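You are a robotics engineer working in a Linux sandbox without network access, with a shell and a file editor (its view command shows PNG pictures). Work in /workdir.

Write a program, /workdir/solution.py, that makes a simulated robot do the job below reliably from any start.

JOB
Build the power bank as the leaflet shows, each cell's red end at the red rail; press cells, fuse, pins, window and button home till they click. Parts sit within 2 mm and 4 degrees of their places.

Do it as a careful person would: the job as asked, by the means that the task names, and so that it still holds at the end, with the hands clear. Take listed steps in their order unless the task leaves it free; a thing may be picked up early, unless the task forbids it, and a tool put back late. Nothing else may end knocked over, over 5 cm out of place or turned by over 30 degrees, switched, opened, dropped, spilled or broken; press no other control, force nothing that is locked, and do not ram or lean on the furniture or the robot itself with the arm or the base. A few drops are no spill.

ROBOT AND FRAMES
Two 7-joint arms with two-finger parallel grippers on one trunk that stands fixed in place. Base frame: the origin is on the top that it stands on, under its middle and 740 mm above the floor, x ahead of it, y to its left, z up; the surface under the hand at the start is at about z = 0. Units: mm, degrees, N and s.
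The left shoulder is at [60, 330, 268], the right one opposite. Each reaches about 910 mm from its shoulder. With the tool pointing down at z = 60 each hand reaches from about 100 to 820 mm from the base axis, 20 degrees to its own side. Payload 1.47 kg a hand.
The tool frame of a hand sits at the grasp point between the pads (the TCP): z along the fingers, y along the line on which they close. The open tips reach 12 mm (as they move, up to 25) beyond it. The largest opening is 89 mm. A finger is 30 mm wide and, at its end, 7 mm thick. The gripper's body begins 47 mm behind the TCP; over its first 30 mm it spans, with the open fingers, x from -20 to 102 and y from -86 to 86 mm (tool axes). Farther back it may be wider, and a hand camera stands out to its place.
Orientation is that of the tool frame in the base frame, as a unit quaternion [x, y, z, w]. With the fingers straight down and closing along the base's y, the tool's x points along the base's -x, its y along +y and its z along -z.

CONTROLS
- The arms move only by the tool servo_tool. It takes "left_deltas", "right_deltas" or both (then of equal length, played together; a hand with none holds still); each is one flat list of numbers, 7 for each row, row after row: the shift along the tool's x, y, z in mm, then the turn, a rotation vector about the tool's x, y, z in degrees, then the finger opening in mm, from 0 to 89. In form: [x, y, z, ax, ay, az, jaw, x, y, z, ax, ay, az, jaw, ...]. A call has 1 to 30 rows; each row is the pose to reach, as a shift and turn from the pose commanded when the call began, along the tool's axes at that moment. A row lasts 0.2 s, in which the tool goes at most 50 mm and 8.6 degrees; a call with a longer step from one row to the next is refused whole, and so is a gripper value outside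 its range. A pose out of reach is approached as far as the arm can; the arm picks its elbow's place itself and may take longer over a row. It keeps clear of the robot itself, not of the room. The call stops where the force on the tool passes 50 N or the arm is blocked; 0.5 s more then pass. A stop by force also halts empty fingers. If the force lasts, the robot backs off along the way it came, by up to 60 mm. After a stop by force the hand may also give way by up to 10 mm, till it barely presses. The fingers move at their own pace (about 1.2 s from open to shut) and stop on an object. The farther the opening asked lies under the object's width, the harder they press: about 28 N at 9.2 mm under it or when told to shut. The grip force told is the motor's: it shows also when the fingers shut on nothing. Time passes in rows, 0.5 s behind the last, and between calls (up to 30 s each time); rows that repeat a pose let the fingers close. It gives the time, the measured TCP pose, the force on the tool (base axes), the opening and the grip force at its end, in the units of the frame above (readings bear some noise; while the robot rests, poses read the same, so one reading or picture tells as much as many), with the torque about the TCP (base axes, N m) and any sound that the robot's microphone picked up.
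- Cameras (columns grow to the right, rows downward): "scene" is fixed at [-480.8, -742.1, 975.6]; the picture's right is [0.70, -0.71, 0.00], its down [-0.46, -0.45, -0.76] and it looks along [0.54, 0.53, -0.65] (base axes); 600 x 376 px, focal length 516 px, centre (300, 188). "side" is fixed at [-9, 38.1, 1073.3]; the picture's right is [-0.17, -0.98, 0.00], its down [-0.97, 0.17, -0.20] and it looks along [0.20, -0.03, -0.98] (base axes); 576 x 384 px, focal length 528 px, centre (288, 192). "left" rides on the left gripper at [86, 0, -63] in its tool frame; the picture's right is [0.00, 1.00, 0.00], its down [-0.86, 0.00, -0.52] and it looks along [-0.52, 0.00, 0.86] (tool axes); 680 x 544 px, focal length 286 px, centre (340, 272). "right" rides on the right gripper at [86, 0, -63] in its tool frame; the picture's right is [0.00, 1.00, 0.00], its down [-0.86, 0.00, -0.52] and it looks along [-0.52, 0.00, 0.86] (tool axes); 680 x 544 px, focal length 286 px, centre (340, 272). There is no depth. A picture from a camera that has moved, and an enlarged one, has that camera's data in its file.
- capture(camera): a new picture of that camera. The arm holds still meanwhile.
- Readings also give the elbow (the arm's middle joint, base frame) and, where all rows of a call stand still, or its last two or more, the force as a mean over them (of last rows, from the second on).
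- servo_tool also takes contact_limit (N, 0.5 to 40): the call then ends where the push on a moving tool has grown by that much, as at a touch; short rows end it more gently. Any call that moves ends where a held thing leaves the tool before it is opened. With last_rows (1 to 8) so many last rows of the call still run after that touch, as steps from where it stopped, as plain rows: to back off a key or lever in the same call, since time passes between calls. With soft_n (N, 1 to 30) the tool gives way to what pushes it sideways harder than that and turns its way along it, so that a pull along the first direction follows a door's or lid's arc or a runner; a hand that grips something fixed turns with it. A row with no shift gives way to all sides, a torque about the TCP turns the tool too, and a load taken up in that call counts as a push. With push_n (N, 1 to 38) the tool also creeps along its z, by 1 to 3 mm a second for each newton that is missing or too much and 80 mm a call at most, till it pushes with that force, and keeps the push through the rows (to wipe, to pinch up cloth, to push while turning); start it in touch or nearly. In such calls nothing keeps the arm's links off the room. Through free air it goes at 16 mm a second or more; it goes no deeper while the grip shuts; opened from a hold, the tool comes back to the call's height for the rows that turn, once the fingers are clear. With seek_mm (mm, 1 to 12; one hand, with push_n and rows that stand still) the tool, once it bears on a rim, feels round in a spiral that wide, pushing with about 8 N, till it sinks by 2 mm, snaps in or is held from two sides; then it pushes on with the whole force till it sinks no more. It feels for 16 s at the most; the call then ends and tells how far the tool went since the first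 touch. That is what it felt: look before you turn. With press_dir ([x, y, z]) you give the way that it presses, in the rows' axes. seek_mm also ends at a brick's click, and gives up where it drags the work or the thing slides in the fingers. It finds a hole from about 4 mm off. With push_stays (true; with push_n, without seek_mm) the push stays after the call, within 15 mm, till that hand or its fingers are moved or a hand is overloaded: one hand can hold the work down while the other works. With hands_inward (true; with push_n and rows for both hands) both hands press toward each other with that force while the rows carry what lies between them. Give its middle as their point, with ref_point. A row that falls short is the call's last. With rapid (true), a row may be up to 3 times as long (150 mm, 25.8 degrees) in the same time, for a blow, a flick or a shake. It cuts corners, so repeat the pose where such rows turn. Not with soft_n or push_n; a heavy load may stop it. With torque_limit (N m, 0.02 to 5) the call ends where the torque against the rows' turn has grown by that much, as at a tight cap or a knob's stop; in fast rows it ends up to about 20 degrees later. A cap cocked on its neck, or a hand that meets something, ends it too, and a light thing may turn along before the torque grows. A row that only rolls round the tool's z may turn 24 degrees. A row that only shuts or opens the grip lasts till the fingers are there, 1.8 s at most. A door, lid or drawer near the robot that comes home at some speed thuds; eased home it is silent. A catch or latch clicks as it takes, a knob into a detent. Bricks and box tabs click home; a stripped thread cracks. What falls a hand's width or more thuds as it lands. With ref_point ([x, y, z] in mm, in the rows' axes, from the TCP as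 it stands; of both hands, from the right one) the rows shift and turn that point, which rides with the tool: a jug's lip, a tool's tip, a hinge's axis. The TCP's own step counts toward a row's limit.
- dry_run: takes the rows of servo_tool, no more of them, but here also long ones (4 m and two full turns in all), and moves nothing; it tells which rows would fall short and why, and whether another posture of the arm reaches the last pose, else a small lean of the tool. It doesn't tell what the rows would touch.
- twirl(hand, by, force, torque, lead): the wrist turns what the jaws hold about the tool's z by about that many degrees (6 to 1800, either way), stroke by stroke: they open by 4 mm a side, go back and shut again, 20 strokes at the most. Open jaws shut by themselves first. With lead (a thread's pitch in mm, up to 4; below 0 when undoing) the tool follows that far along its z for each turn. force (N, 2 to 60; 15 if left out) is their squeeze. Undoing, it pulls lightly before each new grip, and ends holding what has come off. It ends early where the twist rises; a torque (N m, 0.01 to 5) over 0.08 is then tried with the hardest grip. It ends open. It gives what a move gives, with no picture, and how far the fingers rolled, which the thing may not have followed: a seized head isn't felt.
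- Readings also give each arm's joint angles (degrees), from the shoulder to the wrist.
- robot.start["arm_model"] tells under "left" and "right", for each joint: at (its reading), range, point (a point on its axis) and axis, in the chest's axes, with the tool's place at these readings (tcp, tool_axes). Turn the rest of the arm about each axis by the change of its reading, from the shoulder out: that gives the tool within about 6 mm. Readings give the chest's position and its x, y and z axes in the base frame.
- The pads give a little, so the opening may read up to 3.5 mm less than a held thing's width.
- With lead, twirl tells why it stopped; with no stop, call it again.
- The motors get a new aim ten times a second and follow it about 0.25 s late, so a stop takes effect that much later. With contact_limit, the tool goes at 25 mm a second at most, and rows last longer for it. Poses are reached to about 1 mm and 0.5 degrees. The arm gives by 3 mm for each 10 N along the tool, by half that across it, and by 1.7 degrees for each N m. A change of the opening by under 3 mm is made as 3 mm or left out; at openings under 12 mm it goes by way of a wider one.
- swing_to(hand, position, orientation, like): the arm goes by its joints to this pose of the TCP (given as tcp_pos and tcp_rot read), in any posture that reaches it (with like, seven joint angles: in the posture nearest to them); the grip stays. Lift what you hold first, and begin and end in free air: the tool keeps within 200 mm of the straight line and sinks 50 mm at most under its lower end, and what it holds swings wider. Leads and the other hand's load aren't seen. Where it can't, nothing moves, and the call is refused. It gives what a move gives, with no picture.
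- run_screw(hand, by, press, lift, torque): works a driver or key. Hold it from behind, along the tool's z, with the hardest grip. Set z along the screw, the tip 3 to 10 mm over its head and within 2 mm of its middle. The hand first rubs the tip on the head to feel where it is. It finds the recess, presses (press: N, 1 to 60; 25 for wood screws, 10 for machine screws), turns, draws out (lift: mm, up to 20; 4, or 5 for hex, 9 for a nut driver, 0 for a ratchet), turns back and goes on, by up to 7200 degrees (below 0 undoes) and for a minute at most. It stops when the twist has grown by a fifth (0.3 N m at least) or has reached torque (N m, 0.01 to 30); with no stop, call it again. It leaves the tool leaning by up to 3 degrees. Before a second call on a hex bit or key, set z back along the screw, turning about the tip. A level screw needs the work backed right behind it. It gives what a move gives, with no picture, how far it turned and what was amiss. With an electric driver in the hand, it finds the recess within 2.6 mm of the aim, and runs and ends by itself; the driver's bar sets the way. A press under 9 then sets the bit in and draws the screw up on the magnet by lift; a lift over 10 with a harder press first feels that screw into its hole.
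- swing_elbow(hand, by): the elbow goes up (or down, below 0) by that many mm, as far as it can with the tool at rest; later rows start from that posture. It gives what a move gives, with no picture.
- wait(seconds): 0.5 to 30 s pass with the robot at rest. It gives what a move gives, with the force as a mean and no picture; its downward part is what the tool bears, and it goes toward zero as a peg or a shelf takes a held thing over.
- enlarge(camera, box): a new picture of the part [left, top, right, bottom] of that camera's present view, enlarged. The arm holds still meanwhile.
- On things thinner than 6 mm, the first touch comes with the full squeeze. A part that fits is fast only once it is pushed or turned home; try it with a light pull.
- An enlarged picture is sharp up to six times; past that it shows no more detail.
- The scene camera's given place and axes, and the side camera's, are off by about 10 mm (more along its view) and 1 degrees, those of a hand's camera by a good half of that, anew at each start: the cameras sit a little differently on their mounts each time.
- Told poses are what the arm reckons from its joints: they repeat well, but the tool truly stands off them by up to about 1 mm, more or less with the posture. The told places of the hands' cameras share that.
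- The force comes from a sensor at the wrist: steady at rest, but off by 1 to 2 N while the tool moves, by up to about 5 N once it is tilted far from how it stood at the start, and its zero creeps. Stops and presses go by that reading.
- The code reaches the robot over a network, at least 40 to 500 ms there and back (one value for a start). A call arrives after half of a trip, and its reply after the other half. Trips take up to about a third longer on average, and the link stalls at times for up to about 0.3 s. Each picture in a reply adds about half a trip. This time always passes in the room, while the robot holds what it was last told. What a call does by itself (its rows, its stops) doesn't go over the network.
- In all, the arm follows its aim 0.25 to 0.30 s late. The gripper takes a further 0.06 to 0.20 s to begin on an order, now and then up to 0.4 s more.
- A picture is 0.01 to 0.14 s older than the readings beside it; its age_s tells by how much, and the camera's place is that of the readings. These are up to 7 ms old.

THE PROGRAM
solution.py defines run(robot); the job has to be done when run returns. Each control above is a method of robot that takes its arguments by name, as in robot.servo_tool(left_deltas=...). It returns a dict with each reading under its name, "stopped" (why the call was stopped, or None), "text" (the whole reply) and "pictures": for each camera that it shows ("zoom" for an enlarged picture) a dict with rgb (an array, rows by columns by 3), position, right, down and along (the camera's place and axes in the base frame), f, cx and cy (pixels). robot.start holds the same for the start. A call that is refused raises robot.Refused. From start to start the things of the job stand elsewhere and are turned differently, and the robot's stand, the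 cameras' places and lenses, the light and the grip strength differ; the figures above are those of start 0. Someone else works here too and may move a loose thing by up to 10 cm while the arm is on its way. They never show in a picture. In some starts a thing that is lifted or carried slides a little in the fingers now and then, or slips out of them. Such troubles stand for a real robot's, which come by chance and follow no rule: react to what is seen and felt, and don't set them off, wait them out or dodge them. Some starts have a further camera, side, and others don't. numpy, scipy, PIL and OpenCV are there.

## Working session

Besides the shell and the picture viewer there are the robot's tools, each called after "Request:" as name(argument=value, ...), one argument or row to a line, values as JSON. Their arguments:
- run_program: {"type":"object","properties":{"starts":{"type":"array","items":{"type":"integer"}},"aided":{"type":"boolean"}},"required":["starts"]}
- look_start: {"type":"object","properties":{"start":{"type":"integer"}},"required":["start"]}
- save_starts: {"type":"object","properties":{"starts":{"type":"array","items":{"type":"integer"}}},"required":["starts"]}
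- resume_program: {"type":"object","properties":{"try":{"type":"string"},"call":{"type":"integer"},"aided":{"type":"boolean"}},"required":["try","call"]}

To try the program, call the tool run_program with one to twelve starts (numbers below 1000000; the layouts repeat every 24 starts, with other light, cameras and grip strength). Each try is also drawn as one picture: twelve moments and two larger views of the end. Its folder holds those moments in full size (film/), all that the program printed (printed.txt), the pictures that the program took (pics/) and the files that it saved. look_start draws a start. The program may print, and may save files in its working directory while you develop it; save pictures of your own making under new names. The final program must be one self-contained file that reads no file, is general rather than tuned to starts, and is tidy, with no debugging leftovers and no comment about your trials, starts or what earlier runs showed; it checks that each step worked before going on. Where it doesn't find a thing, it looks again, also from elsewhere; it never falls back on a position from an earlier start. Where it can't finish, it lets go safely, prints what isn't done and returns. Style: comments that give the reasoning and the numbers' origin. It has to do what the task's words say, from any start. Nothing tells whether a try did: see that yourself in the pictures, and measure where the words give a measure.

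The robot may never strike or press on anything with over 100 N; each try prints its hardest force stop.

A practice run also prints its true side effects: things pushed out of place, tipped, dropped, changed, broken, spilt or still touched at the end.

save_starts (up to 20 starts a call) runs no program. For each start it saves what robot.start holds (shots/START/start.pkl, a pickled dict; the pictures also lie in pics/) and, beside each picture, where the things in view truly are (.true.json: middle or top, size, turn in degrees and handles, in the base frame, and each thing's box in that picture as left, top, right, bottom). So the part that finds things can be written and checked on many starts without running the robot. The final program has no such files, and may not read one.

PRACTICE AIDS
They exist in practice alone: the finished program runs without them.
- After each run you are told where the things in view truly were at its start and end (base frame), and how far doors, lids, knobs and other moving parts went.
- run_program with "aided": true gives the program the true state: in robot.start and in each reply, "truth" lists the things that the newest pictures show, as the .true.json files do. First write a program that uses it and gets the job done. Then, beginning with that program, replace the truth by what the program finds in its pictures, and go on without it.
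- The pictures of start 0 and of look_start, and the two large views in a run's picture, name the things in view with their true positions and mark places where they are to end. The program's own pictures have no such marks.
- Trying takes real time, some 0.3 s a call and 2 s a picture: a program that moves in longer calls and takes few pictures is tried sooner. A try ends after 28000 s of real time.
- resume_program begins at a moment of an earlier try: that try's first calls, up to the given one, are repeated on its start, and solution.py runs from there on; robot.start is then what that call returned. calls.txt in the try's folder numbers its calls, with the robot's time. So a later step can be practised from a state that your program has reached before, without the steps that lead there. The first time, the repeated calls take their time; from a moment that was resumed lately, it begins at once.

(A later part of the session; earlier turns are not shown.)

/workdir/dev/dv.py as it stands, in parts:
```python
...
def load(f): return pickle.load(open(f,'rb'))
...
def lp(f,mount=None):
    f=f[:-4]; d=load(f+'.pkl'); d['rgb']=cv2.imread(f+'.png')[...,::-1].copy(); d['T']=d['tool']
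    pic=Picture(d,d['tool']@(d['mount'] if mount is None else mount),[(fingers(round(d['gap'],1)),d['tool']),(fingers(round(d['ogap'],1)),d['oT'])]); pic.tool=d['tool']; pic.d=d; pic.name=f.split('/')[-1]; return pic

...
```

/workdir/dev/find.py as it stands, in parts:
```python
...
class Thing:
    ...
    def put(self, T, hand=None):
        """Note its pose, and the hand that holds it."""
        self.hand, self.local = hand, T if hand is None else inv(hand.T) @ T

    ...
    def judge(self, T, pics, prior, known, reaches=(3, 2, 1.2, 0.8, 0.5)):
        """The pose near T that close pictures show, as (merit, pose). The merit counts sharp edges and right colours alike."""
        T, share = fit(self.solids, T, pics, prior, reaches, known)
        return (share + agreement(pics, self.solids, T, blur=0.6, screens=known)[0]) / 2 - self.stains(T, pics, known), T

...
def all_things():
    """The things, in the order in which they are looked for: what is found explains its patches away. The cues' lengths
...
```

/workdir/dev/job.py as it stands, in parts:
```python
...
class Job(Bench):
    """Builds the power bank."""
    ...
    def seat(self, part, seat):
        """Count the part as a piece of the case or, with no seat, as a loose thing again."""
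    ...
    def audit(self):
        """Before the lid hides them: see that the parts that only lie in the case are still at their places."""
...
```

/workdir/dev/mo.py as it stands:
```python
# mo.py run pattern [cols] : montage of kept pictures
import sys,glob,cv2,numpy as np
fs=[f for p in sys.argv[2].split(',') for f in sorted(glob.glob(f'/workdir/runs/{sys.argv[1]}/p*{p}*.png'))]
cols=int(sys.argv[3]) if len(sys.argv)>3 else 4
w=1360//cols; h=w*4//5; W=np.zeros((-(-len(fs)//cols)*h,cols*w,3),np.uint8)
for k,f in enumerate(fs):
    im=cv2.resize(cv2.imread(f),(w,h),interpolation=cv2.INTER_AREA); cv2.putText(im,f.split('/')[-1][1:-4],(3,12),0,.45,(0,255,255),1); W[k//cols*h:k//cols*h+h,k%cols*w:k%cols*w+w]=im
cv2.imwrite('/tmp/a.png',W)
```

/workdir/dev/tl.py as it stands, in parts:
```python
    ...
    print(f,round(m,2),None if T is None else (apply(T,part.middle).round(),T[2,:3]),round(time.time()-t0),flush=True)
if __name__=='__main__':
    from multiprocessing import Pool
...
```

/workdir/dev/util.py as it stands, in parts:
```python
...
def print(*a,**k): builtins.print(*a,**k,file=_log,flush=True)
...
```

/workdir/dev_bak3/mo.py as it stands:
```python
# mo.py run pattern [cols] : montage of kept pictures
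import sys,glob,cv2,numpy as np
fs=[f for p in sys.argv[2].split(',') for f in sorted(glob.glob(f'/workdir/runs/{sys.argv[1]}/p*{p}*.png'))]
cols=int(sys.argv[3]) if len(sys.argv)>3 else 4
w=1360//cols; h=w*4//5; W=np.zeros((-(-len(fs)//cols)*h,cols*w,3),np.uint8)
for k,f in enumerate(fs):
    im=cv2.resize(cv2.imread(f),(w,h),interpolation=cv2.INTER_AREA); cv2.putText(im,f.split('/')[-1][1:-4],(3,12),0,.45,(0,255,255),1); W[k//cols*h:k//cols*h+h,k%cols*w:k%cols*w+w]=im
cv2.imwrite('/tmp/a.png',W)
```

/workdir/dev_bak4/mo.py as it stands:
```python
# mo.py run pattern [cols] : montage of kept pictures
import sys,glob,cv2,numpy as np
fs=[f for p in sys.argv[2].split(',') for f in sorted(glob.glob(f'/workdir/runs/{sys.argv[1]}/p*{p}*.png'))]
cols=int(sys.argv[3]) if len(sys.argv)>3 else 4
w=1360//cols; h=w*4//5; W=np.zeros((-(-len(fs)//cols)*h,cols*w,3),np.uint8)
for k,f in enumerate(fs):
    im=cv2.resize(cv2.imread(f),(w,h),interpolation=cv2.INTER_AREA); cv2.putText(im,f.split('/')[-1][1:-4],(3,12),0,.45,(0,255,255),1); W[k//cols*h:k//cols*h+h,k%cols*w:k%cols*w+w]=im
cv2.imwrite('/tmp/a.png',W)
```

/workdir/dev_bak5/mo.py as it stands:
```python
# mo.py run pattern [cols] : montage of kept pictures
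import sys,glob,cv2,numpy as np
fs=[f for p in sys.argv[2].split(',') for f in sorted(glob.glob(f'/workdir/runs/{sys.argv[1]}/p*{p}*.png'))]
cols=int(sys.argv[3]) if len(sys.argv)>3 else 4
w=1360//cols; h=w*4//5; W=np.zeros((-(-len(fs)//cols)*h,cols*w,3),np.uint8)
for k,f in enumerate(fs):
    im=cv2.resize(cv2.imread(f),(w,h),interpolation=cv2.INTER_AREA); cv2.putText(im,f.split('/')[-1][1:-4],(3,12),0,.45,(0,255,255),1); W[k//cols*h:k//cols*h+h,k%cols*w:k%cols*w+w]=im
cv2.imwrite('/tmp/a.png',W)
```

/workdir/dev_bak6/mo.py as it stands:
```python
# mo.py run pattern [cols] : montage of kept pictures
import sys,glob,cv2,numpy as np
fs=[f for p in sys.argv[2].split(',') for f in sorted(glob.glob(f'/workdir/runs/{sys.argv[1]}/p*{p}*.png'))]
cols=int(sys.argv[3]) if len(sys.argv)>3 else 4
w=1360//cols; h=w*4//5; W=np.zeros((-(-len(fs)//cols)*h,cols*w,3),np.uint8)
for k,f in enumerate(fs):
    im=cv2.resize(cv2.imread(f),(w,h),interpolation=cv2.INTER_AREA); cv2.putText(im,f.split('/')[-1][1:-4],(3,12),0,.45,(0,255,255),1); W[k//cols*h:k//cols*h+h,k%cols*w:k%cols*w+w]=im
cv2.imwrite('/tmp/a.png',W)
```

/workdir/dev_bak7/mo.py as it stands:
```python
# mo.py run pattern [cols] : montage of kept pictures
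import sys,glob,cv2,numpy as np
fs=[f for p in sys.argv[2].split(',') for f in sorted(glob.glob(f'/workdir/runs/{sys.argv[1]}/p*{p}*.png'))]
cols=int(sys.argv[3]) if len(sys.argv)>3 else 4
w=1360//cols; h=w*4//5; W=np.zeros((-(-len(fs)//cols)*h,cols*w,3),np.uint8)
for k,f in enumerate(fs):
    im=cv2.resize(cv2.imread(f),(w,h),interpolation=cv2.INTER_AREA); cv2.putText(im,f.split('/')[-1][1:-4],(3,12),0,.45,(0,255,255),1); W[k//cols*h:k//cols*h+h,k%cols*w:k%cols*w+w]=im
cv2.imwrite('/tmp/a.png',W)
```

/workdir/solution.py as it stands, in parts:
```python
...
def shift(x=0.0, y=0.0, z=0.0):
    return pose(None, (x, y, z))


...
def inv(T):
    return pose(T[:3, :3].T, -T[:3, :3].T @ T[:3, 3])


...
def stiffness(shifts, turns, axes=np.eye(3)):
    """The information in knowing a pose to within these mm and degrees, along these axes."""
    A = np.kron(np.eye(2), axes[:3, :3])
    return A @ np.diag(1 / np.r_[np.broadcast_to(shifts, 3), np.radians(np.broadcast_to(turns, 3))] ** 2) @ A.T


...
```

Request:
run_program(
  starts=[137,142,143,144,145,146],
)

```text
start 137: the program ran to its end; ended at 1611 s after 1089 calls; force stops 0; side effects: none; picture: runs/051_start137/film.png
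truly, at the start (base frame, mm): power bank case middle [197.0, -112.0, 13.0], turned -15.0 degrees; socket board middle [176.0, 391.0, 8.0], turned 124.0 degrees; torch module middle [350.0, 325.0, 8.0], turned -8.0 degrees; cell pad middle [228.0, -312.0, 14.0], turned -90.0 degrees; cell pad middle [183.0, -312.0, 14.0], turned -90.0 degrees; power bank lid middle [310.0, -312.0, 18.0], turned -90.0 degrees; flat fuse middle [215.0, 73.0, 9.0], turned -89.0 degrees; round cell middle [303.0, 270.0, 14.0], turned -88.0 degrees; round cell middle [304.0, 234.0, 14.0], turned 92.0 degrees; round cell middle [305.0, 198.0, 14.0], turned -88.0 degrees; round cell middle [213.0, 182.0, 13.0], turned 168.0 degrees; round cell middle [307.0, 126.0, 14.0], turned 92.0 degrees; round cell middle [305.0, 69.0, 13.0], turned 95.0 degrees; corner pin middle [284.0, 319.0, 7.0], turned -124.0 degrees; corner pin middle [220.0, 261.0, 11.0], turned 2.0 degrees; corner pin middle [320.0, 400.0, 7.0], turned 78.0 degrees
truly, at the end (base frame, mm): power bank case middle [251.0, -107.0, 13.0], turned -14.0 degrees; socket board middle [313.0, -140.0, 11.0], turned -14.0 degrees; cell pad middle [229.0, -123.0, 25.0], turned 166.0 degrees; power bank lid middle [251.0, -108.0, 26.0], turned -14.0 degrees; flat fuse middle [319.0, -116.0, 14.0], turned -14.0 degrees; round cell middle [181.0, -90.0, 12.0], turned -14.0 degrees; round cell middle [289.0, -117.0, 13.0], turned -13.0 degrees; round cell middle [224.0, -101.0, 12.0], turned -14.0 degrees; round cell middle [203.0, -95.0, 12.0], turned -14.0 degrees; round cell middle [246.0, -106.0, 13.0], turned -14.0 degrees; round cell middle [267.0, -112.0, 13.0], turned -14.0 degrees; corner pin middle [351.0, -104.0, 16.0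], turned -27.0 degrees; corner pin middle [151.0, -111.0, 16.0], turned -9.0 degrees; corner pin middle [164.0, -57.0, 16.0], turned 152.0 degrees; corner pin middle [338.0, -158.0, 16.0], turned -25.0 degrees; display window middle [313.0, -142.0, 31.0], turned -104.0 degrees
Fitted: board; 17 to go.
Fitted: torch; 16 to go.
Fitted: fuse; 15 to go.
Fitted: cell; 14 to go.
Fitted: cell; 13 to go.
Fitted: cell; 12 to go.
Fitted: cell; 11 to go.
Fitted: cell; 10 to go.
Fitted: cell; 9 to go.
Looking again, as no pad is to be seen.
Fitted: pad; 8 to go.
Fitted: pad; 7 to go.
Fitted: lid; 6 to go.
Fitted: pin; 5 to go.
Fitted: pin; 4 to go.
Fitted: pin; 3 to go.
Fitted: pin; 2 to go.
Fitted: window; 1 to go.
Fitted: button; 0 to go.

start 142: the program ran to its end; ended at 1712 s after 1080 calls; force stops 0; side effects: none; picture: runs/051_start142/film.png
truly, at the start (base frame, mm): power bank case middle [192.0, -68.0, 13.0], turned 95.0 degrees; socket board middle [233.0, 254.0, 12.0], turned 160.0 degrees; torch module middle [170.0, 212.0, 12.0], turned -46.0 degrees; cell pad middle [228.0, -312.0, 14.0], turned -90.0 degrees; cell pad middle [183.0, -312.0, 14.0], turned -90.0 degrees; power bank lid middle [310.0, -312.0, 18.0], turned -90.0 degrees; flat fuse middle [151.0, 56.0, 7.0], turned 0.0 degrees; round cell middle [247.0, 350.0, 9.0], turned -137.0 degrees; round cell middle [313.0, 239.0, 14.0], turned 90.0 degrees; round cell middle [313.0, 203.0, 14.0], turned -90.0 degrees; round cell middle [313.0, 167.0, 14.0], turned -90.0 degrees; round cell middle [313.0, 131.0, 14.0], turned 90.0 degrees; round cell middle [313.0, 95.0, 14.0], turned -90.0 degrees; corner pin middle [310.0, 304.0, 11.0], turned -155.0 degrees; corner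 pin middle [361.0, 362.0, 7.0], turned 134.0 degrees; corner pin middle [386.0, 262.0, 7.0], turned 162.0 degrees
truly, at the end (base frame, mm): power bank case middle [217.0, -70.0, 13.0], turned 96.0 degrees; socket board middle [226.0, 0.0, 11.0], turned 96.0 degrees; torch module middle [184.0, -5.0, 11.0], turned 96.0 degrees; cell pad middle [199.0, -88.0, 24.0], turned 96.0 degrees; cell pad middle [238.0, -84.0, 24.0], turned -84.0 degrees; power bank lid middle [216.0, -69.0, 26.0], turned 96.0 degrees; flat fuse middle [201.0, -3.0, 14.0], turned 96.0 degrees; round cell middle [224.0, -141.0, 13.0], turned 96.0 degrees; round cell middle [212.0, -31.0, 12.0], turned 97.0 degrees; round cell middle [220.0, -97.0, 13.0], turned 97.0 degrees; round cell middle [222.0, -119.0, 12.0], turned 97.0 degrees; round cell middle [215.0, -53.0, 13.0], turned 96.0 degrees; round cell middle [217.0, -75.0, 13.0], turned 96.0 degrees; corner pin middle [199.0, -169.0, 15.0], turned -49.0 degrees; corner pin middle [234.0, 29.0, 15.0], turned -72.0 degrees; corner pin middle [178.0, 23.0, 16.0], turned -78.0 degrees
Fitted: board; 17 to go.
Fitted: torch; 16 to go.
Looking again, as the fuse has slid in the fingers.
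Fitted: fuse; 15 to go.
Fitted: cell; 14 to go.
Fitted: cell; 13 to go.
Fitted: cell; 12 to go.
Fitted: cell; 11 to go.
Fitted: cell; 10 to go.
Fitted: cell; 9 to go.
Fitted: pad; 8 to go.
Fitted: pad; 7 to go.
Fitted: lid; 6 to go.
Fitted: pin; 5 to go.
Fitted: pin; 4 to go.
Looking again, as the pin has slid in the fingers.
Fitted: pin; 3 to go.
Fitted: pin; 2 to go.
Fitted: window; 1 to go.
Fitted: button; 0 to go.

start 143: the program ran to its end; ended at 1785 s after 1082 calls; force stops 0; side effects: none; picture: runs/051_start143/film.png
truly, at the start (base frame, mm): power bank case middle [189.0, -89.0, 13.0], turned 31.0 degrees; socket board middle [264.0, 366.0, 8.0], turned 107.0 degrees; torch module middle [209.0, 351.0, 8.0], turned -152.0 degrees; cell pad middle [228.0, -312.0, 14.0], turned -90.0 degrees; cell pad middle [183.0, -312.0, 14.0], turned -90.0 degrees; power bank lid middle [310.0, -312.0, 18.0], turned -90.0 degrees; flat fuse middle [201.0, 48.0, 3.0], turned -11.0 degrees; round cell middle [213.0, 258.0, 13.0], turned 103.0 degrees; round cell middle [313.0, 239.0, 14.0], turned 90.0 degrees; round cell middle [313.0, 203.0, 14.0], turned -90.0 degrees; round cell middle [313.0, 167.0, 14.0], turned -90.0 degrees; round cell middle [313.0, 131.0, 14.0], turned 90.0 degrees; round cell middle [313.0, 95.0, 14.0], turned -90.0 degrees; corner pin middle [135.0, 258.0, 9.0], turned -174.0 degrees; corner pin middle [385.0, 230.0, 7.0], turned -24.0 degrees; corner pin middle [390.0, 167.0, 7.0], turned 37.0 degrees
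truly, at the end (base frame, mm): power bank case middle [186.0, -85.0, 13.0], turned 32.0 degrees; socket board middle [252.0, -63.0, 11.0], turned 32.0 degrees; torch module middle [230.0, -27.0, 11.0], turned 32.0 degrees; cell pad middle [181.0, -112.0, 25.0], turned -148.0 degrees; cell pad middle [161.0, -77.0, 24.0], turned -147.0 degrees; power bank lid middle [186.0, -85.0, 26.0], turned 32.0 degrees; flat fuse middle [239.0, -41.0, 14.0], turned -148.0 degrees; round cell middle [162.0, -99.0, 13.0], turned 33.0 degrees; round cell middle [200.0, -76.0, 13.0], turned 32.0 degrees; round cell middle [125.0, -123.0, 13.0], turned 32.0 degrees; round cell middle [144.0, -111.0, 13.0], turned 33.0 degrees; round cell middle [181.0, -88.0, 12.0], turned 33.0 degrees; round cell middle [219.0, -64.0, 13.0], turned 33.0 degrees; corner pin middle [252.0, -9.0, 15.0], turned 20.0 degrees; corner pin middle [119.0, -160.0, 16.0], turned -132.0 degrees; corner pin middle [282.0, -57.0, 16.0], turned -133.0 degrees
Fitted: board; 17 to go.
Fitted: torch; 16 to go.
Looking again, as the left hand has lost its part.
Fitted: fuse; 15 to go.
Fitted: cell; 14 to go.
Fitted: cell; 13 to go.
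Fitted: cell; 12 to go.
Fitted: cell; 11 to go.
Fitted: cell; 10 to go.
Fitted: cell; 9 to go.
Fitted: pad; 8 to go.
Fitted: pad; 7 to go.
Fitted: lid; 6 to go.
Fitted: pin; 5 to go.
Fitted: pin; 4 to go.
Fitted: pin; 3 to go.
Fitted: pin; 2 to go.
Fitted: window; 1 to go.
Fitted: button; 0 to go.

start 144: the program ran to its end; ended at 1748 s after 1157 calls; force stops 0; side effects: none; picture: runs/051_start144/film.png
truly, at the start (base frame, mm): power bank case middle [176.0, -70.0, 13.0], turned 54.0 degrees; socket board middle [267.0, 369.0, 8.0], turned -138.0 degrees; torch module middle [204.0, 199.0, 12.0], turned 125.0 degrees; cell pad middle [224.0, -310.0, 14.0], turned -90.0 degrees; cell pad middle [179.0, -310.0, 14.0], turned -90.0 degrees; power bank lid middle [306.0, -310.0, 18.0], turned -90.0 degrees; flat fuse middle [271.0, 44.0, 3.0], turned 157.0 degrees; round cell middle [222.0, 279.0, 13.0], turned -128.0 degrees; round cell middle [313.0, 239.0, 14.0], turned 90.0 degrees; round cell middle [313.0, 203.0, 14.0], turned -90.0 degrees; round cell middle [313.0, 167.0, 14.0], turned -90.0 degrees; round cell middle [387.0, 154.0, 9.0], turned -1.0 degrees; round cell middle [313.0, 95.0, 14.0], turned -90.0 degrees; corner pin middle [372.0, 375.0, 7.0], turned 74.0 degrees; corner pin middle [140.0, 374.0, 7.0], turned -119.0 degrees; corner pin middle [136.0, 198.0, 7.0], turned 167.0 degrees
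truly, at the end (base frame, mm): power bank case middle [190.0, -70.0, 13.0], turned 55.0 degrees; socket board middle [244.0, -24.0, 11.0], turned 55.0 degrees; torch module middle [209.0, 0.0, 11.0], turned 55.0 degrees; cell pad middle [198.0, -93.0, 25.0], turned 55.0 degrees; cell pad middle [165.0, -72.0, 25.0], turned -125.0 degrees; power bank lid middle [190.0, -70.0, 26.0], turned 55.0 degrees; flat fuse middle [223.0, -10.0, 14.0], turned 55.0 degrees; round cell middle [149.0, -129.0, 13.0], turned 54.0 degrees; round cell middle [200.0, -56.0, 13.0], turned 55.0 degrees; round cell middle [174.0, -93.0, 12.0], turned 54.0 degrees; round cell middle [162.0, -111.0, 13.0], turned 55.0 degrees; round cell middle [187.0, -74.0, 13.0], turned 55.0 degrees; round cell middle [213.0, -38.0, 13.0], turned 54.0 degrees; corner pin middle [269.0, -7.0, 16.0], turned -126.0 degrees; corner pin middle [158.0, -165.0, 16.0], turned 89.0 degrees; corner pin middle [112.0, -133.0, 16.0], turned -154.0 degrees
Fitted: board; 17 to go.
Fitted: torch; 16 to go.
Fitted: fuse; 15 to go.
Fitted: cell; 14 to go.
Fitted: cell; 13 to go.
Fitted: cell; 12 to go.
Fitted: cell; 11 to go.
Fitted: cell; 10 to go.
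Fitted: cell; 9 to go.
Fitted: pad; 8 to go.
Fitted: pad; 7 to go.
Fitted: lid; 6 to go.
Fitted: pin; 5 to go.
Fitted: pin; 4 to go.
Fitted: pin; 3 to go.
Looking again, as the pin is not where it was.
Fitted: pin; 2 to go.
Fitted: window; 1 to go.
Fitted: button; 0 to go.

start 145: the program ran to its end; ended at 1874 s after 1121 calls; force stops 0; side effects: none; picture: runs/051_start145/film.png
truly, at the start (base frame, mm): power bank case middle [197.0, -123.0, 13.0], turned -8.0 degrees; socket board middle [171.0, 393.0, 8.0], turned -129.0 degrees; torch module middle [216.0, 266.0, 12.0], turned 81.0 degrees; cell pad middle [228.0, -312.0, 14.0], turned -90.0 degrees; cell pad middle [183.0, -312.0, 14.0], turned -90.0 degrees; power bank lid middle [310.0, -312.0, 18.0], turned -90.0 degrees; flat fuse middle [272.0, 6.0, 3.0], turned 108.0 degrees; round cell middle [313.0, 275.0, 14.0], turned -90.0 degrees; round cell middle [340.0, 331.0, 9.0], turned 73.0 degrees; round cell middle [313.0, 203.0, 14.0], turned -90.0 degrees; round cell middle [313.0, 167.0, 14.0], turned -90.0 degrees; round cell middle [313.0, 131.0, 14.0], turned 90.0 degrees; round cell middle [313.0, 95.0, 14.0], turned -90.0 degrees; corner pin middle [261.0, 359.0, 7.0], turned 88.0 degrees; corner pin middle [140.0, 204.0, 10.0], turned 144.0 degrees; corner pin middle [253.0, 164.0, 11.0], turned 172.0 degrees
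truly, at the end (base frame, mm): power bank case middle [245.0, -123.0, 13.0], turned -10.0 degrees; socket board middle [309.0, -150.0, 11.0], turned -9.0 degrees; torch module middle [316.0, -109.0, 11.0], turned -10.0 degrees; cell pad middle [233.0, -100.0, 25.0], turned 171.0 degrees; cell pad middle [225.0, -139.0, 25.0], turned -10.0 degrees; power bank lid middle [244.0, -123.0, 26.0], turned -10.0 degrees; flat fuse middle [313.0, -126.0, 14.0], turned -10.0 degrees; round cell middle [240.0, -122.0, 12.0], turned -9.0 degrees; round cell middle [174.0, -111.0, 13.0], turned -9.0 degrees; round cell middle [196.0, -114.0, 13.0], turned -9.0 degrees; round cell middle [218.0, -118.0, 12.0], turned -10.0 degrees; round cell middle [261.0, -125.0, 13.0], turned -10.0 degrees; round cell middle [283.0, -129.0, 12.0], turned -9.0 degrees; corner pin middle [154.0, -79.0, 16.0], turned 5.0 degrees; corner pin middle [345.0, -111.0, 16.0], turned 2.0 degrees; corner pin middle [335.0, -166.0, 16.0], turned 69.0 degrees
Fitted: board; 17 to go.
Fitted: torch; 16 to go.
Fitted: fuse; 15 to go.
Fitted: cell; 14 to go.
Fitted: cell; 13 to go.
Fitted: cell; 12 to go.
Fitted: cell; 11 to go.
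Fitted: cell; 10 to go.
Fitted: cell; 9 to go.
Fitted: pad; 8 to go.
Fitted: pad; 7 to go.
Fitted: lid; 6 to go.
Looking again, as the right hand has lost its part.
Fitted: pin; 5 to go.
Fitted: pin; 4 to go.
Fitted: pin; 3 to go.
Fitted: pin; 2 to go.
Fitted: window; 1 to go.
Fitted: button; 0 to go.

start 146: the program ran to its end; ended at 1699 s after 1113 calls; force stops 0; side effects: none; picture: runs/051_start146/film.png
truly, at the start (base frame, mm): power bank case middle [213.0, -70.0, 13.0], turned -90.0 degrees; socket board middle [193.0, 397.0, 8.0], turned -101.0 degrees; torch module middle [238.0, 350.0, 8.0], turned 31.0 degrees; cell pad middle [236.0, -306.0, 14.0], turned -89.0 degrees; cell pad middle [191.0, -307.0, 14.0], turned -89.0 degrees; power bank lid middle [318.0, -304.0, 18.0], turned -89.0 degrees; flat fuse middle [292.0, -56.0, 3.0], turned -19.0 degrees; round cell middle [335.0, 386.0, 9.0], turned 168.0 degrees; round cell middle [313.0, 239.0, 14.0], turned 90.0 degrees; round cell middle [313.0, 203.0, 14.0], turned -90.0 degrees; round cell middle [313.0, 167.0, 14.0], turned -90.0 degrees; round cell middle [313.0, 131.0, 14.0], turned 90.0 degrees; round cell middle [313.0, 95.0, 14.0], turned -90.0 degrees; corner pin middle [216.0, 305.0, 11.0], turned -89.0 degrees; corner pin middle [187.0, 275.0, 18.0], turned -125.0 degrees; corner pin middle [180.0, 295.0, 11.0], turned 131.0 degrees
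truly, at the end (base frame, mm): power bank case middle [209.0, -63.0, 13.0], turned -92.0 degrees; socket board middle [190.0, -130.0, 11.0], turned -92.0 degrees; torch module middle [232.0, -132.0, 11.0], turned -92.0 degrees; cell pad middle [230.0, -47.0, 24.0], turned 88.0 degrees; cell pad middle [190.0, -45.0, 24.0], turned -92.0 degrees; power bank lid middle [209.0, -62.0, 26.0], turned -92.0 degrees; flat fuse middle [215.0, -131.0, 14.0], turned -92.0 degrees; round cell middle [212.0, 9.0, 12.0], turned -92.0 degrees; round cell middle [210.0, -57.0, 12.0], turned -91.0 degrees; round cell middle [211.0, -13.0, 13.0], turned -92.0 degrees; round cell middle [210.0, -35.0, 12.0], turned -92.0 degrees; round cell middle [209.0, -80.0, 12.0], turned -92.0 degrees; round cell middle [208.0, -102.0, 13.0], turned -91.0 degrees; corner pin middle [178.0, -158.0, 16.0], turned 123.0 degrees; corner pin middle [234.0, -160.0, 16.0], turned -10.0 degrees; corner pin middle [185.0, 35.0, 17.0], turned -126.0 degrees
Fitted: board; 17 to go.
Looking again, as the right hand missed the torch.
Fitted: torch; 16 to go.
Fitted: fuse; 15 to go.
Fitted: cell; 14 to go.
Fitted: cell; 13 to go.
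Fitted: cell; 12 to go.
Fitted: cell; 11 to go.
Fitted: cell; 10 to go.
Fitted: cell; 9 to go.
Fitted: pad; 8 to go.
Fitted: pad; 7 to go.
Fitted: lid; 6 to go.
Fitted: pin; 5 to go.
Fitted: pin; 4 to go.
Fitted: pin; 3 to go.
Looking again, as the pin has slid in the fingers.
Fitted: pin; 2 to go.
Fitted: window; 1 to go.
Fitted: button; 0 to go.
```

```bash
cd /workdir; ls shots/0/pics/*.true.json | head -1; python3 - <<'EOF'
import json,glob
f=sorted(glob.glob('/workdir/shots/0/pics/*.true.json'))[0]
j=json.load(open(f)); print(j.keys()); print([t for t in j['things'] if 'pad' in t['name']][:1]); print({k:v for k,v in j.items() if k!='things'})
EOF
cat > dev/pm.py <<'EOF'
# pm.py : the pads' offsets in the audit pictures of dev runs
from dv import *
import find, job
from job import *
def one(d):
    try: ck=load(d+'/ck11.pkl')
    except Exception: return
    fs=sorted(glob.glob(d+'/p*audit.png'))[:2]
    if len(fs)<2: return
    pics=[lp(f) for f in fs]
    B=Job.__new__(Job); B.things=all_things(); B.case,*B.trays,B.lid=B.things[:4]; B.seats={}
    for name,s in ck['seats']: B.seat(next(t for t in B.things if t.name==name),s)
    B.case.put(dict(ck['things'])['case']); out=d.split('/')[-1]
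    for pic in pics:
        C=B.case.judge(B.case.T,[pic],stiffness((3,3,1),(0.3,0.3,2)),())[1]
        out+=' |'
        for p,s in B.seats.items():
            if p.name=='pad':
                r=[p.judge(C@shift(x)@s,[pic],stiffness((3,0.5,0.5),(1,0.3,0.5),C),(),(3,2,1,0.6,0.5)) for x in (0,)]
                m,T=max(r,key=lambda f:f[0]); o=(inv(C)@T-s)[:3,3]
                out+=f'  {m:.2f} x{o[0]:+.1f} y{o[1]:+.1f} z{o[2]:+.1f}'
    print(out,flush=True)
if __name__=='__main__':
    from multiprocessing import Pool
    cv2.setNumThreads(1)
    with Pool(2) as p: p.map(one,sorted(glob.glob('/workdir/runs/04[123]_*')+glob.glob('/workdir/runs/050_*')),1)
EOF
cd dev; export OMP_NUM_THREADS=1 OPENBLAS_NUM_THREADS=1 PYTHONPATH=$PYTHONPATH:.; timeout 300 python3 pm.py; sed -n 363,530p ../solution.py
```

```text
shots/0/pics/000_left.true.json
dict_keys(['time_s', 'things'])
[{'name': 'cell pad', 'centre': [224.0, -310.0, 14.0], 'size': [134.0, 12.0, 5.0], 'yaw': -90.0, 'tilt': 0, 'foot_top_z': [11.0, 16.0]}]
{'time_s': 0.0}
041_start29 |  0.93 x-1.5 y+0.1 z+0.9  0.94 x-0.4 y+0.3 z+0.6 |  0.94 x+0.7 y+0.2 z+1.1  0.93 x+1.8 y+0.4 z+1.0
041_start32 |  0.84 x-1.0 y+0.1 z+1.0  0.86 x-0.6 y-0.2 z+0.6 |  0.88 x-0.1 y-0.0 z+0.6  0.91 x+0.3 y-0.3 z+0.6
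041_start34 |  0.85 x-1.1 y-0.1 z+1.0  0.82 x+0.5 y-0.2 z+0.4 |  0.77 x-0.8 y-0.1 z+0.2  0.66 x-1.2 y-0.2 z+0.0
041_start35 |  0.67 x+1.7 y-0.5 z+0.8  0.87 x+0.3 y-0.4 z+1.0 |  0.91 x+1.6 y+0.4 z+0.8  0.94 x+0.3 y-0.1 z+0.9
041_start52 |  0.58 x+1.7 y-0.6 z+0.3  0.86 x+0.4 y-0.4 z+1.0 |  0.93 x+1.6 y+0.1 z+0.8  0.93 x+0.4 y-0.4 z+0.9
042_start36 |  0.93 x+1.6 y-0.1 z+0.3  0.76 x+2.9 y+0.0 z+0.1 |  0.96 x+0.3 y-0.3 z+1.1  0.95 x+1.5 y-0.4 z+0.8
042_start38 |  0.92 x-1.0 y+0.4 z+0.8  0.94 x+0.6 y+0.3 z+0.3 |  0.45 x-1.0 y-1.5 z+0.2  0.38 x+0.5 y-1.0 z+0.3
042_start39 |  0.93 x-0.0 y-0.0 z+0.3  0.83 x+1.6 y-0.0 z+0.3 |  0.59 x+0.5 y-0.5 z-0.1  0.52 x+1.3 y-1.5 z-0.8
042_start41 |  0.92 x+0.7 y+0.5 z+0.8  0.90 x+0.5 y+0.3 z+1.3 |  0.81 x+1.8 y+0.3 z+0.2  0.66 x+1.4 y+0.4 z+0.2
042_start55 |  0.65 x+2.7 y-0.4 z+1.1  0.61 x+1.7 y-0.6 z+0.9 |  0.89 x+2.3 y+0.6 z+0.9  0.92 x+1.7 y+0.4 z+1.1
042_start85 |  0.90 x+0.2 y-0.1 z+0.3  0.94 x-0.5 y-0.2 z+0.8 |  0.94 x+1.0 y+0.1 z+1.0  0.94 x+0.5 y-0.1 z+1.2
043_start31 |  0.80 x-0.4 y+0.2 z+0.8  0.75 x+0.6 y+0.1 z+0.1 |  0.63 x+1.5 y-0.7 z+1.1  0.86 x+2.2 y-0.3 z+1.2
043_start44 |  0.82 x+0.9 y+0.2 z+0.7  0.58 x+0.5 y-1.1 z-0.3 |  0.90 x+0.0 y+0.0 z+0.7  0.88 x-0.5 y-0.2 z+0.8
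043_start45 |  0.85 x+1.5 y-0.5 z+1.3  0.86 x+2.8 y-0.1 z+1.4 |  0.92 x+1.4 y+0.2 z+1.1  0.93 x+2.6 y+0.5 z+1.1
043_start46 |  0.72 x-2.7 y+0.3 z+1.2  0.75 x-2.0 y-0.1 z+0.2 |  0.95 x-1.2 y-0.3 z+1.4  0.84 x-0.4 y+0.2 z+0.4
043_start66 |  0.89 x+2.2 y-0.1 z+0.2  0.95 x+0.2 y+0.3 z+0.3 |  0.87 x+1.0 y-0.2 z+0.8  0.89 x-0.2 y+0.1 z+1.0
043_start67 |  0.63 x+1.6 y-0.7 z+1.0  0.84 x+0.4 y-0.3 z+1.1 |  0.82 x+2.1 y+0.3 z+1.2  0.91 x+1.1 y+0.0 z+1.3
050_start113 |  0.91 x+0.4 y+0.1 z+0.4  0.93 x+0.8 y+0.0 z+0.4 |  0.89 x+0.5 y+0.4 z+0.2  0.86 x+0.8 y+0.4 z+0.4
050_start118 |  0.83 x-2.6 y+0.4 z+1.1  0.80 x-1.9 y+0.0 z+0.4 |  0.92 x-1.0 y-0.3 z+0.8  0.82 x-0.2 y-0.0 z+0.3
050_start119 |  0.94 x+1.7 y-0.2 z+0.2  0.93 x+0.9 y+0.4 z+0.2 |  0.90 x+1.6 y-0.1 z+0.1  0.94 x-0.1 y+0.1 z+0.5
050_start120 |  0.87 x-0.3 y-0.2 z+0.7  0.91 x+0.5 y-0.2 z+0.3 |  0.87 x+0.6 y-0.4 z+1.4  0.91 x+0.9 y-0.4 z+1.0
050_start51 |  0.66 x+1.7 y-0.2 z+0.1  0.86 x+0.7 y-0.3 z+0.9 |  0.88 x+3.4 y-0.1 z+1.3  0.91 x+2.5 y-0.1 z+1.2
def visible_outline(pic, solids, T, spacing, screens=()):
    """The outline points of a thing at pose T that the picture can show: their places, pixels, outward normals, pieces."""
    eye = apply(inv(T), pic.eye)
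    found = [(*s.outline(eye, spacing), k) for k, s in enumerate(solids) if s.colour]
    points, along = (np.vstack([f[i] for f in found]) for i in (0, 1))
    piece = np.concatenate([np.full(len(f[0]), f[2]) for f in found])
    outward = unit(np.cross(along, points - eye))
    outward *= np.sign(np.einsum('ij,ij->i', outward, points - np.array([s.middle for s in solids])[piece]))[:, None]
    world = apply(T, points)
    pixels = pic.project(world)
    normals = pic.project(apply(T, points + 0.1 * along)) - pixels
    normals = unit(normals[:, ::-1] * (1, -1))
    normals *= np.sign(np.einsum('ij,ij->i', normals, pic.project(apply(T, points + 0.1 * outward)) - pixels))[:, None]
    seen = pic.inside(pixels, 3)
    # a ray that passes just outside the outline must get that far; other things must leave room to both sides
    rays = apply(T, points + 0.15 * outward)[seen] - pic.eye
    reach = 1 - 0.6 / np.linalg.norm(rays, axis=1)
    clear = depth_to([(solids, T)], pic.eye, rays) > reach
    others = [*pic.screens, *screens]
    if others:
        rays = np.vstack([apply(T, points + side * outward)[seen] for side in (-0.7, 0.7)]) - pic.eye
        clear &= (depth_to(others, pic.eye, rays) > 1 - 1.5 / np.linalg.norm(rays, axis=1)).reshape(2, -1).all(axis=0)
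    seen[seen] = clear
    return world[seen], pixels[seen], normals[seen], piece[seen]


def find_edges(pic, pixels, normals, reach, inner=None):
    """The best edge along each normal within reach pixels: its offset and its strength. inner(pixels) tells how like
    the piece's own colour the picture is there. A step of 0.12 is a plain edge; beyond that, strength counts for little,
    or every shadow's border would draw the fit away."""
    n = int(np.ceil(reach)) + 3
    t = np.arange(-n, n + 1.0)
    line = pixels[:, None] + t[None, :, None] * normals[:, None]
    sideways = normals[:, None, ::-1] * (1, -1)
    profile = sum(sample(pic.smooth, line + k * sideways) for k in (-1.2, 0, 1.2)) / 3
    step = np.zeros(line.shape[:2])
    step[:, 1:-1] = np.linalg.norm(profile[:, 2:] - profile[:, :-2], axis=2)
    merit = np.minimum(step, 0.12) + 0.15 * step
    if inner is not None:
        like = np.pad(inner(line), ((0, 0), (4, 4)), mode='edge')
        before = sum(like[:, k:k + len(t)] for k in (0, 1, 2)) / 3
        after = sum(like[:, k:k + len(t)] for k in (6, 7, 8)) / 3
        merit = merit * (0.1 + before) * (1.3 - after)
    merit *= np.exp(-0.5 * (t / reach) ** 2)
    merit[:, 1:-1] *= (step[:, 1:-1] >= step[:, 2:]) & (step[:, 1:-1] >= step[:, :-2])
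    best = np.argmax(merit[:, 2:-2], axis=1) + 2
    rows = np.arange(len(best))
    a, b, c = (step[rows, best + k] for k in (-1, 0, 1))
    offset = t[best] + np.clip(0.5 * (a - c) / np.minimum(a - 2 * b + c, -1e-6), -0.5, 0.5)
    return offset, np.where(merit[rows, best] > 0, b, 0.0)


def moved(T, change):
    """The pose T shifted by change[:3] and turned about its own origin by the rotation vector change[3:], in base axes."""
    return pose(Rotation.from_rotvec(change[3:]).as_matrix() @ T[:3, :3], T[:3, 3] + change[:3])


def edge_rows(pic, world, normals, origin):
    """How each outline point moves along its normal, in pixels, as the thing shifts and turns about the origin."""
    c = apply(inv(pic.T), world)
    g = np.column_stack([normals, -np.einsum('ij,ij->i', normals, c[:, :2]) / c[:, 2]]) * pic.f / c[:, 2:]
    g = g @ pic.T[:3, :3].T
    return np.hstack([g, np.cross(world - origin, g)])


def edge_terms(pic, solids, T, reach, screens=()):
    """Edges near the thing's outline (reach in mm): their rows and offsets in mm, their weights and their pieces."""
    scale = pic.scale(T[:3, 3])
    world, pixels, normals, piece = visible_outline(pic, solids, T, max(0.7, 2.5 / scale), screens)
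    offset, strength = np.zeros((2, len(piece)))
    colours = np.array([s.colour or '' for s in solids])[piece]
    for colour in set(colours):
        these = colours == colour
        inner = (lambda line: sample(pic.like(colour), line)) if colour in COLOURS else None
        offset[these], strength[these] = find_edges(pic, pixels[these], normals[these], max(reach * scale, 1.5), inner)
    weight = np.array([s.weight for s in solids])[piece] * np.clip((strength - 0.015) / 0.06, 0, 1)    # 0.015: the grain
    return edge_rows(pic, world, normals, T[:3, 3]) / scale, offset / scale, weight, piece


def stiffness(shifts, turns, axes=np.eye(3)):
    """The information in knowing a pose to within these mm and degrees, along these axes."""
    A = np.kron(np.eye(2), axes[:3, :3])
    return A @ np.diag(1 / np.r_[np.broadcast_to(shifts, 3), np.radians(np.broadcast_to(turns, 3))] ** 2) @ A.T


def offset_of(T, start):
    """The change, as moved takes it, that leads from start to T."""
    return np.r_[T[:3, 3] - start[:3, 3], Rotation.from_matrix(T[:3, :3] @ start[:3, :3].T).as_rotvec()]


VIEW_ERROR = stiffness(0.3, 0.05)                                   # how well the arm knows where its camera is


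def solve_edges(terms, prior, drift, slack, tolerance):
    """One robust step for the unknowns and for each view's own error. terms: for each view its rows for the unknowns,
    its rows for its own error, offsets and weights. drift: how far the unknowns are from their prior's middle."""
    step, own = np.zeros(len(prior)), np.zeros_like(slack)
    for width in (2 * tolerance, tolerance, tolerance):
        H, g, kept = prior.copy(), -prior @ drift, []
        for (A, B, offset, weight), before, now in zip(terms, slack, own):
            w = weight / (1 + ((offset - A @ step - B @ now) / width) ** 2) ** 2 / 0.5 ** 2     # 0.5 mm: neighbours err alike
            Aw, Bw = A.T * w, B.T * w
            spread = np.linalg.inv(Bw @ B + VIEW_ERROR)
            pull, link = Bw @ offset - VIEW_ERROR @ before, Aw @ B
            H += Aw @ A - link @ spread @ link.T
            g += Aw @ offset - link @ spread @ pull
            kept.append((spread, pull, link))
        step = np.linalg.solve(H, g)
        own = np.array([spread @ (pull - link.T @ step) for spread, pull, link in kept])
    return step, own


def fit(solids, T, pics, prior, reaches=(3, 2, 1.2, 0.8, 0.8), screens=(), middle=None):
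    """The pose near T at which the thing's outline lies on edges in all the pictures, as the arm reckons it from where it
    took the last one, and the share of the outline that does, to 0.25 mm and 0.6 pixels. Edges are sought within each of
    the reaches (mm) in turn. prior: how firmly the thing is held to the pose middle, which is T unless given."""
    middle = T if middle is None else middle
    slack = np.zeros((len(pics), 6))
    for reach in reaches:
        found = [edge_terms(pic, solids, moved(T, d), reach, screens) for pic, d in zip(pics, slack)]
        step, own = solve_edges([(A, A, offset, w) for A, offset, w, _ in found], prior, offset_of(T, middle), slack, reach / 2)
        T, slack = moved(T, step), slack + own
    hits, count = 0.0, 1e-9
    for pic, (A, offset, w, piece), d in zip(pics, found, own):
        hits += np.sum(w * (np.abs(offset - A @ (step + d)) < 0.25 + 0.6 / pic.scale(T[:3, 3])))
        count += sum(solids[k].weight for k in piece)
    return moved(T, slack[-1]), hits / count


def lattice(radius, step, heights=(0,)):
    """Shifts on a level grid, at each of these heights."""
    line = np.arange(-int(radius / step), int(radius / step) + 1) * step
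    return np.array([(x, y, z) for x in line for y in line for z in heights], float)


def agreement(pics, solids, T, shifts=np.zeros((1, 3)), blur=1.0, screens=()):
    """For each shift of the thing, how well its outline agrees with the pictures, from 0 to 1: blur mm inside it
    there should be the piece's colour, and as far outside something else."""
    total, count = np.zeros(len(shifts)), 10.0
    spacing = max(1.5 * blur, sum(s.radius for s in solids if s.colour) / 60)
    for pic in pics:
        world, _, normals, piece = visible_outline(pic, solids, T, spacing, screens)
        colours = np.array([s.colour or '' for s in solids])[piece]
        weight = np.array([s.weight for s in solids])[piece]
        for colour in sorted(set(colours)):
            these = colours == colour
            c = (apply(inv(pic.T), world[these])[:, None] + shifts @ pic.T[:3, :3]).astype(np.float32)
            at = c[..., :2] * (np.float32(pic.f) / c[..., 2:]) + pic.centre.astype(np.float32)
            side = (normals[these, None] * max(blur * pic.scale(T[:3, 3]), 2.2)).astype(np.float32)
            value = np.clip((np.linalg.norm(sample(pic.smooth, at - side) - sample(pic.smooth, at + side), axis=2) - 0.02) / 0.08, 0, 1)
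            if colour in COLOURS:
                value *= (0.2 + 0.8 * sample(pic.like(colour), at - side)) * (1 - 0.4 * sample(pic.like(colour), at + side))
            if colour == 'glass':                                   # any shadow is as dark, but has no bright frame
                value *= 0.2 + 0.8 * sample(pic.like('metal'), at + side)
            total += weight[these] @ (value * pic.inside(at))
        count += weight.sum()
    return total / count


def match(solids, poses, pics, shifts, blur=1.0, screens=()):
    """Each of the poses with the shift that suits it best, as (agreement, pose), the best first."""
    found = []
    for T in poses:
        scores = agreement(pics, solids, T, shifts, blur, screens)
        found.append((scores.max(), shift(*shifts[scores.argmax()]) @ T))
    return sorted(found, key=lambda f: -f[0])
```

```bash
cd /workdir && for s in 113 119; do awk '/^==== 9 /{p=1} /^==== 11 /{p=0} p' runs/050_start$s/log.txt | grep -v "^plan\|^settle" | cut -c1-150; done | head -70; python3 dev/mo.py 050_start119 pick_pad,set_pad,ver_pad,audit 4 >/dev/null; ls runs/050_start119 | grep "pad.png\|audit.png" | head -20 | tr '\n' ' '
```

```text
==== 9 pad call 559 clock 920 real 622 cpu 136 rss 268
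inspect pad 0.94 [ 183.22 -311.9    13.13] [ 182.99 -312.     13.26] up [0. 0. 1.]
   dry right ok
grasp right 12.0 [-4.77  0.   34.01] [ 0.71  0.   -0.71]  foot [10.49]
hover pad 0.94 [-0.13 -0.18  0.32 -0.02  0.    0.02] lean 45.0 p103
approach [0.3  0.41 0.52] #571 943.9 right [182.5, -285.7, 44.7] F [-0.3, 0.6, -0.8] gap 18.0 0.1 
approach [ 0.29 -0.3   0.  ] #572 945.2 right [183.2, -291.7, 38.7] F [-0.7, 1.5, -1.1] gap 18.0 0.1 
closed #573 946.3 right [183.5, -291.9, 38.6] F [-0.1, 0.7, -1.0] gap 11.2 6.1 
   dry right ok
proceed install 14.5
hold pad 0.79 [-0.08 -0.13 -0.19] or 0.79 [-0.15 -0.18 -0.02] gap 11.2 p104
case  0.77 [0.4  0.34 0.29 0.08] p104
approach [-0.07 -0.04  1.23] #580 956.6 right [261.5, -133.2, 58.1] F [-0.3, 0.2, -0.6] gap 11.2 6.0 
hold pad 0.83 [-0.03 -0.08 -0.17] or 0.81 [-0.37 -0.34  0.63] gap 11.2 p105
case near 0.79 [-0.23 -0.41 -0.27 -0.02] p105
approach [-0.36  0.37 -0.58] #583 959.2 right [262.8, -133.5, 50.3] F [-0.5, 0.6, -0.8] gap 11.2 5.6 
set pad nudge (0, 0) drop 1.5 over [0.78 0.31 1.57]
let go #584 960.3 right [262.8, -133.3, 50.3] F [-0.6, 0.4, -0.6] gap 17.6 0.1 
case  0.78 [ 0.14 -0.11  0.26 -0.06] p106
home pad 0.91 [ 0.39  0.39  0.89 -0.31 -0.68  0.13] p106
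==== 10 pad call 587 clock 963 real 645 cpu 140 rss 268
inspect pad 0.97 [ 227.93 -312.53   13.13] [ 227.72 -312.3    13.63] up [0. 0. 1.]
grasp left 12.0 [11.15  0.   24.13] [-0.26 -0.   -0.97]  foot [25.18]
hover pad 0.95 [ 0.54  0.52 -0.09  0.12 -0.    0.06] lean 15.0 p109
approach [-0.12 -0.17 -0.26] #601 988.6 left [228.1, -314.1, 46.2] F [-0.1, 0.2, 0.0] gap 18.0 0.0 
approach [ 0.04 -0.56  0.32] #602 990.1 left [227.7, -316.4, 36.9] F [-0.1, 0.1, -0.1] gap 18.0 0.0 
closed #603 991.4 left [228.0, -316.6, 37.2] F [-0.2, 0.0, 0.1] gap 11.2 6.7 
proceed install 5.0
hold pad 0.6 [-0.7   0.   -0.05] or 0.82 [ 0.46  1.6  -1.91] gap 11.2 p110
case  0.71 [0.1  0.39 0.09 0.18] p110
approach [ 0.54 -0.49 -0.13] #609 1001.7 left [249.4, -88.7, 57.1] F [-0.5, 0.1, 0.2] gap 11.2 6.8 
hold pad 0.76 [ 0.29  0.71 -0.77] or 0.85 [ 1.    1.91 -2.06] gap 11.2 p111
case near 0.65 [ 0.4  -0.06  0.12  0.01] p111
approach [ 0.37 -0.35 -0.45] #612 1004.4 left [249.3, -88.7, 49.8] F [-0.3, 0.2, 0.1] gap 11.2 7.2 
set pad nudge (0, 0) drop 1.5 over [0.5  0.39 1.85]
let go #613 1005.7 left [249.3, -88.9, 49.9] F [-0.4, 0.2, 0.1] gap 17.6 0.1 
case  0.71 [-0.27  0.01  0.1  -0.02] p112
home pad 0.9 [ 0.74  0.29  0.23 -0.13  0.31  0.02] p112
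==== 9 pad call 512 clock 969 real 598 cpu 116 rss 266
inspect pad 0.97 [ 227.52 -311.62   13.28] [ 228.2  -312.43   13.11] up [-0.  0.  1.]
grasp left 12.0 [11.15  0.   24.13] [-0.26 -0.   -0.97]  foot [25.59]
hover pad 0.95 [-0.48 -0.14  0.63 -0.11 -0.   -0.  ] lean 15.0 p093
approach [-0.59 -0.92  0.19] #526 997.5 left [226.8, -315.3, 46.1] F [-0.5, -0.3, -1.2] gap 17.6 0.1 
approach [-0.07 -0.41  0.37] #527 999.1 left [227.3, -317.2, 37.1] F [-0.1, -1.1, -1.3] gap 17.6 0.0 
closed #528 1000.6 left [227.2, -317.2, 37.0] F [-0.7, -0.4, -0.9] gap 11.2 4.6 
proceed install 5.1
hold pad 0.77 [-0.67  0.23  0.02] or 0.9 [ 1.36  0.37 -1.14] gap 11.2 p094
case  0.74 [-0.03  0.1   0.51 -0.04] p094
approach [ 0.02  0.54 -0.72] #534 1011.1 left [181.3, -117.3, 58.4] F [0.3, 0.5, -1.3] gap 11.2 4.9 
hold pad 0.81 [-0.28  0.35 -0.18] or 0.91 [ 2.01  0.15 -1.2 ] gap 11.2 p095
case near 0.69 [ 0.22 -0.42 -0.16  0.  ] p095
approach [-0.1  0.  -0.6] #537 1014.6 left [181.3, -117.1, 49.9] F [0.0, 0.2, -1.2] gap 11.2 4.4 
set pad nudge (0, 0) drop 1.5 over [ 0.11 -0.05  2.11]
let go #538 1015.9 left [181.3, -117.1, 50.0] F [0.0, 0.3, -1.1] gap 18.0 0.1 
case  0.72 [-0.01 -0.04  0.11 -0.03] p096
home pad 0.81 [-0.08 -0.24  0.65 -0.32  0.23  0.08] p096
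==== 10 pad call 541 clock 1019 real 623 cpu 119 rss 266
inspect pad 0.95 [ 183.1  -312.32   12.94] [ 183.31 -312.3    13.09] up [-0.  0.  1.]
   dry left ok
grasp left 12.0 [-4.77  0.   34.01] [ 0.71  0.   -0.71]  foot [10.35]
hover pad 0.96 [-0.47  0.1   0.5  -0.05 -0.   -0.  ] lean 45.0 p099
approach [ 0.1  -0.05  0.3 ] #559 1062.3 left [182.9, -285.4, 44.7] F [-1.3, -1.7, -1.6] gap 17.6 0.0 
approach [ 0.58  0.75 -0.14] #560 1063.8 left [182.1, -291.8, 39.0] F [-1.2, -1.8, -1.6] gap 17.6 0.1 
closed #561 1065.6 left [182.5, -291.6, 39.0] F [-1.2, -1.7, -1.7] gap 10.8 10.3 
   dry left ok
proceed install 14.5
hold pad 0.67 [-0.03  0.13  0.18] or 0.72 [ 1.15  1.14 -2.79] gap 10.8 p100
case  0.74 [-0.04  0.79 -0.55  0.23] p100
approach [-0.67  0.22 -0.06] #568 1076.7 left [180.9, -69.3, 58.9] F [0.7, 0.5, -2.2] gap 10.8 9.7 
hold pad 0.7 [ 0.03  0.01 -0.05] or 0.74 [ 1.23  1.05 -3.1 ] gap 10.8 p101
p091_r_look_pad.png p092_r_look_pad.png p093_l_pick_pad.png p094_l_set_pad.png p095_l_set_pad.png p096_l_ver_pad.png p097_r_look_pad.png p098_r_look_pad.png p099_l_pick_pad.png p100_l_set_pad.png p101_l_set_pad.png p102_l_ver_pad.png p103_l_audit.png p104_l_audit.png p113_l_audit.png p114_l_audit.png p124_l_audit.png p125_l_audit.png p135_l_audit.png p136_l_audit.png 
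```

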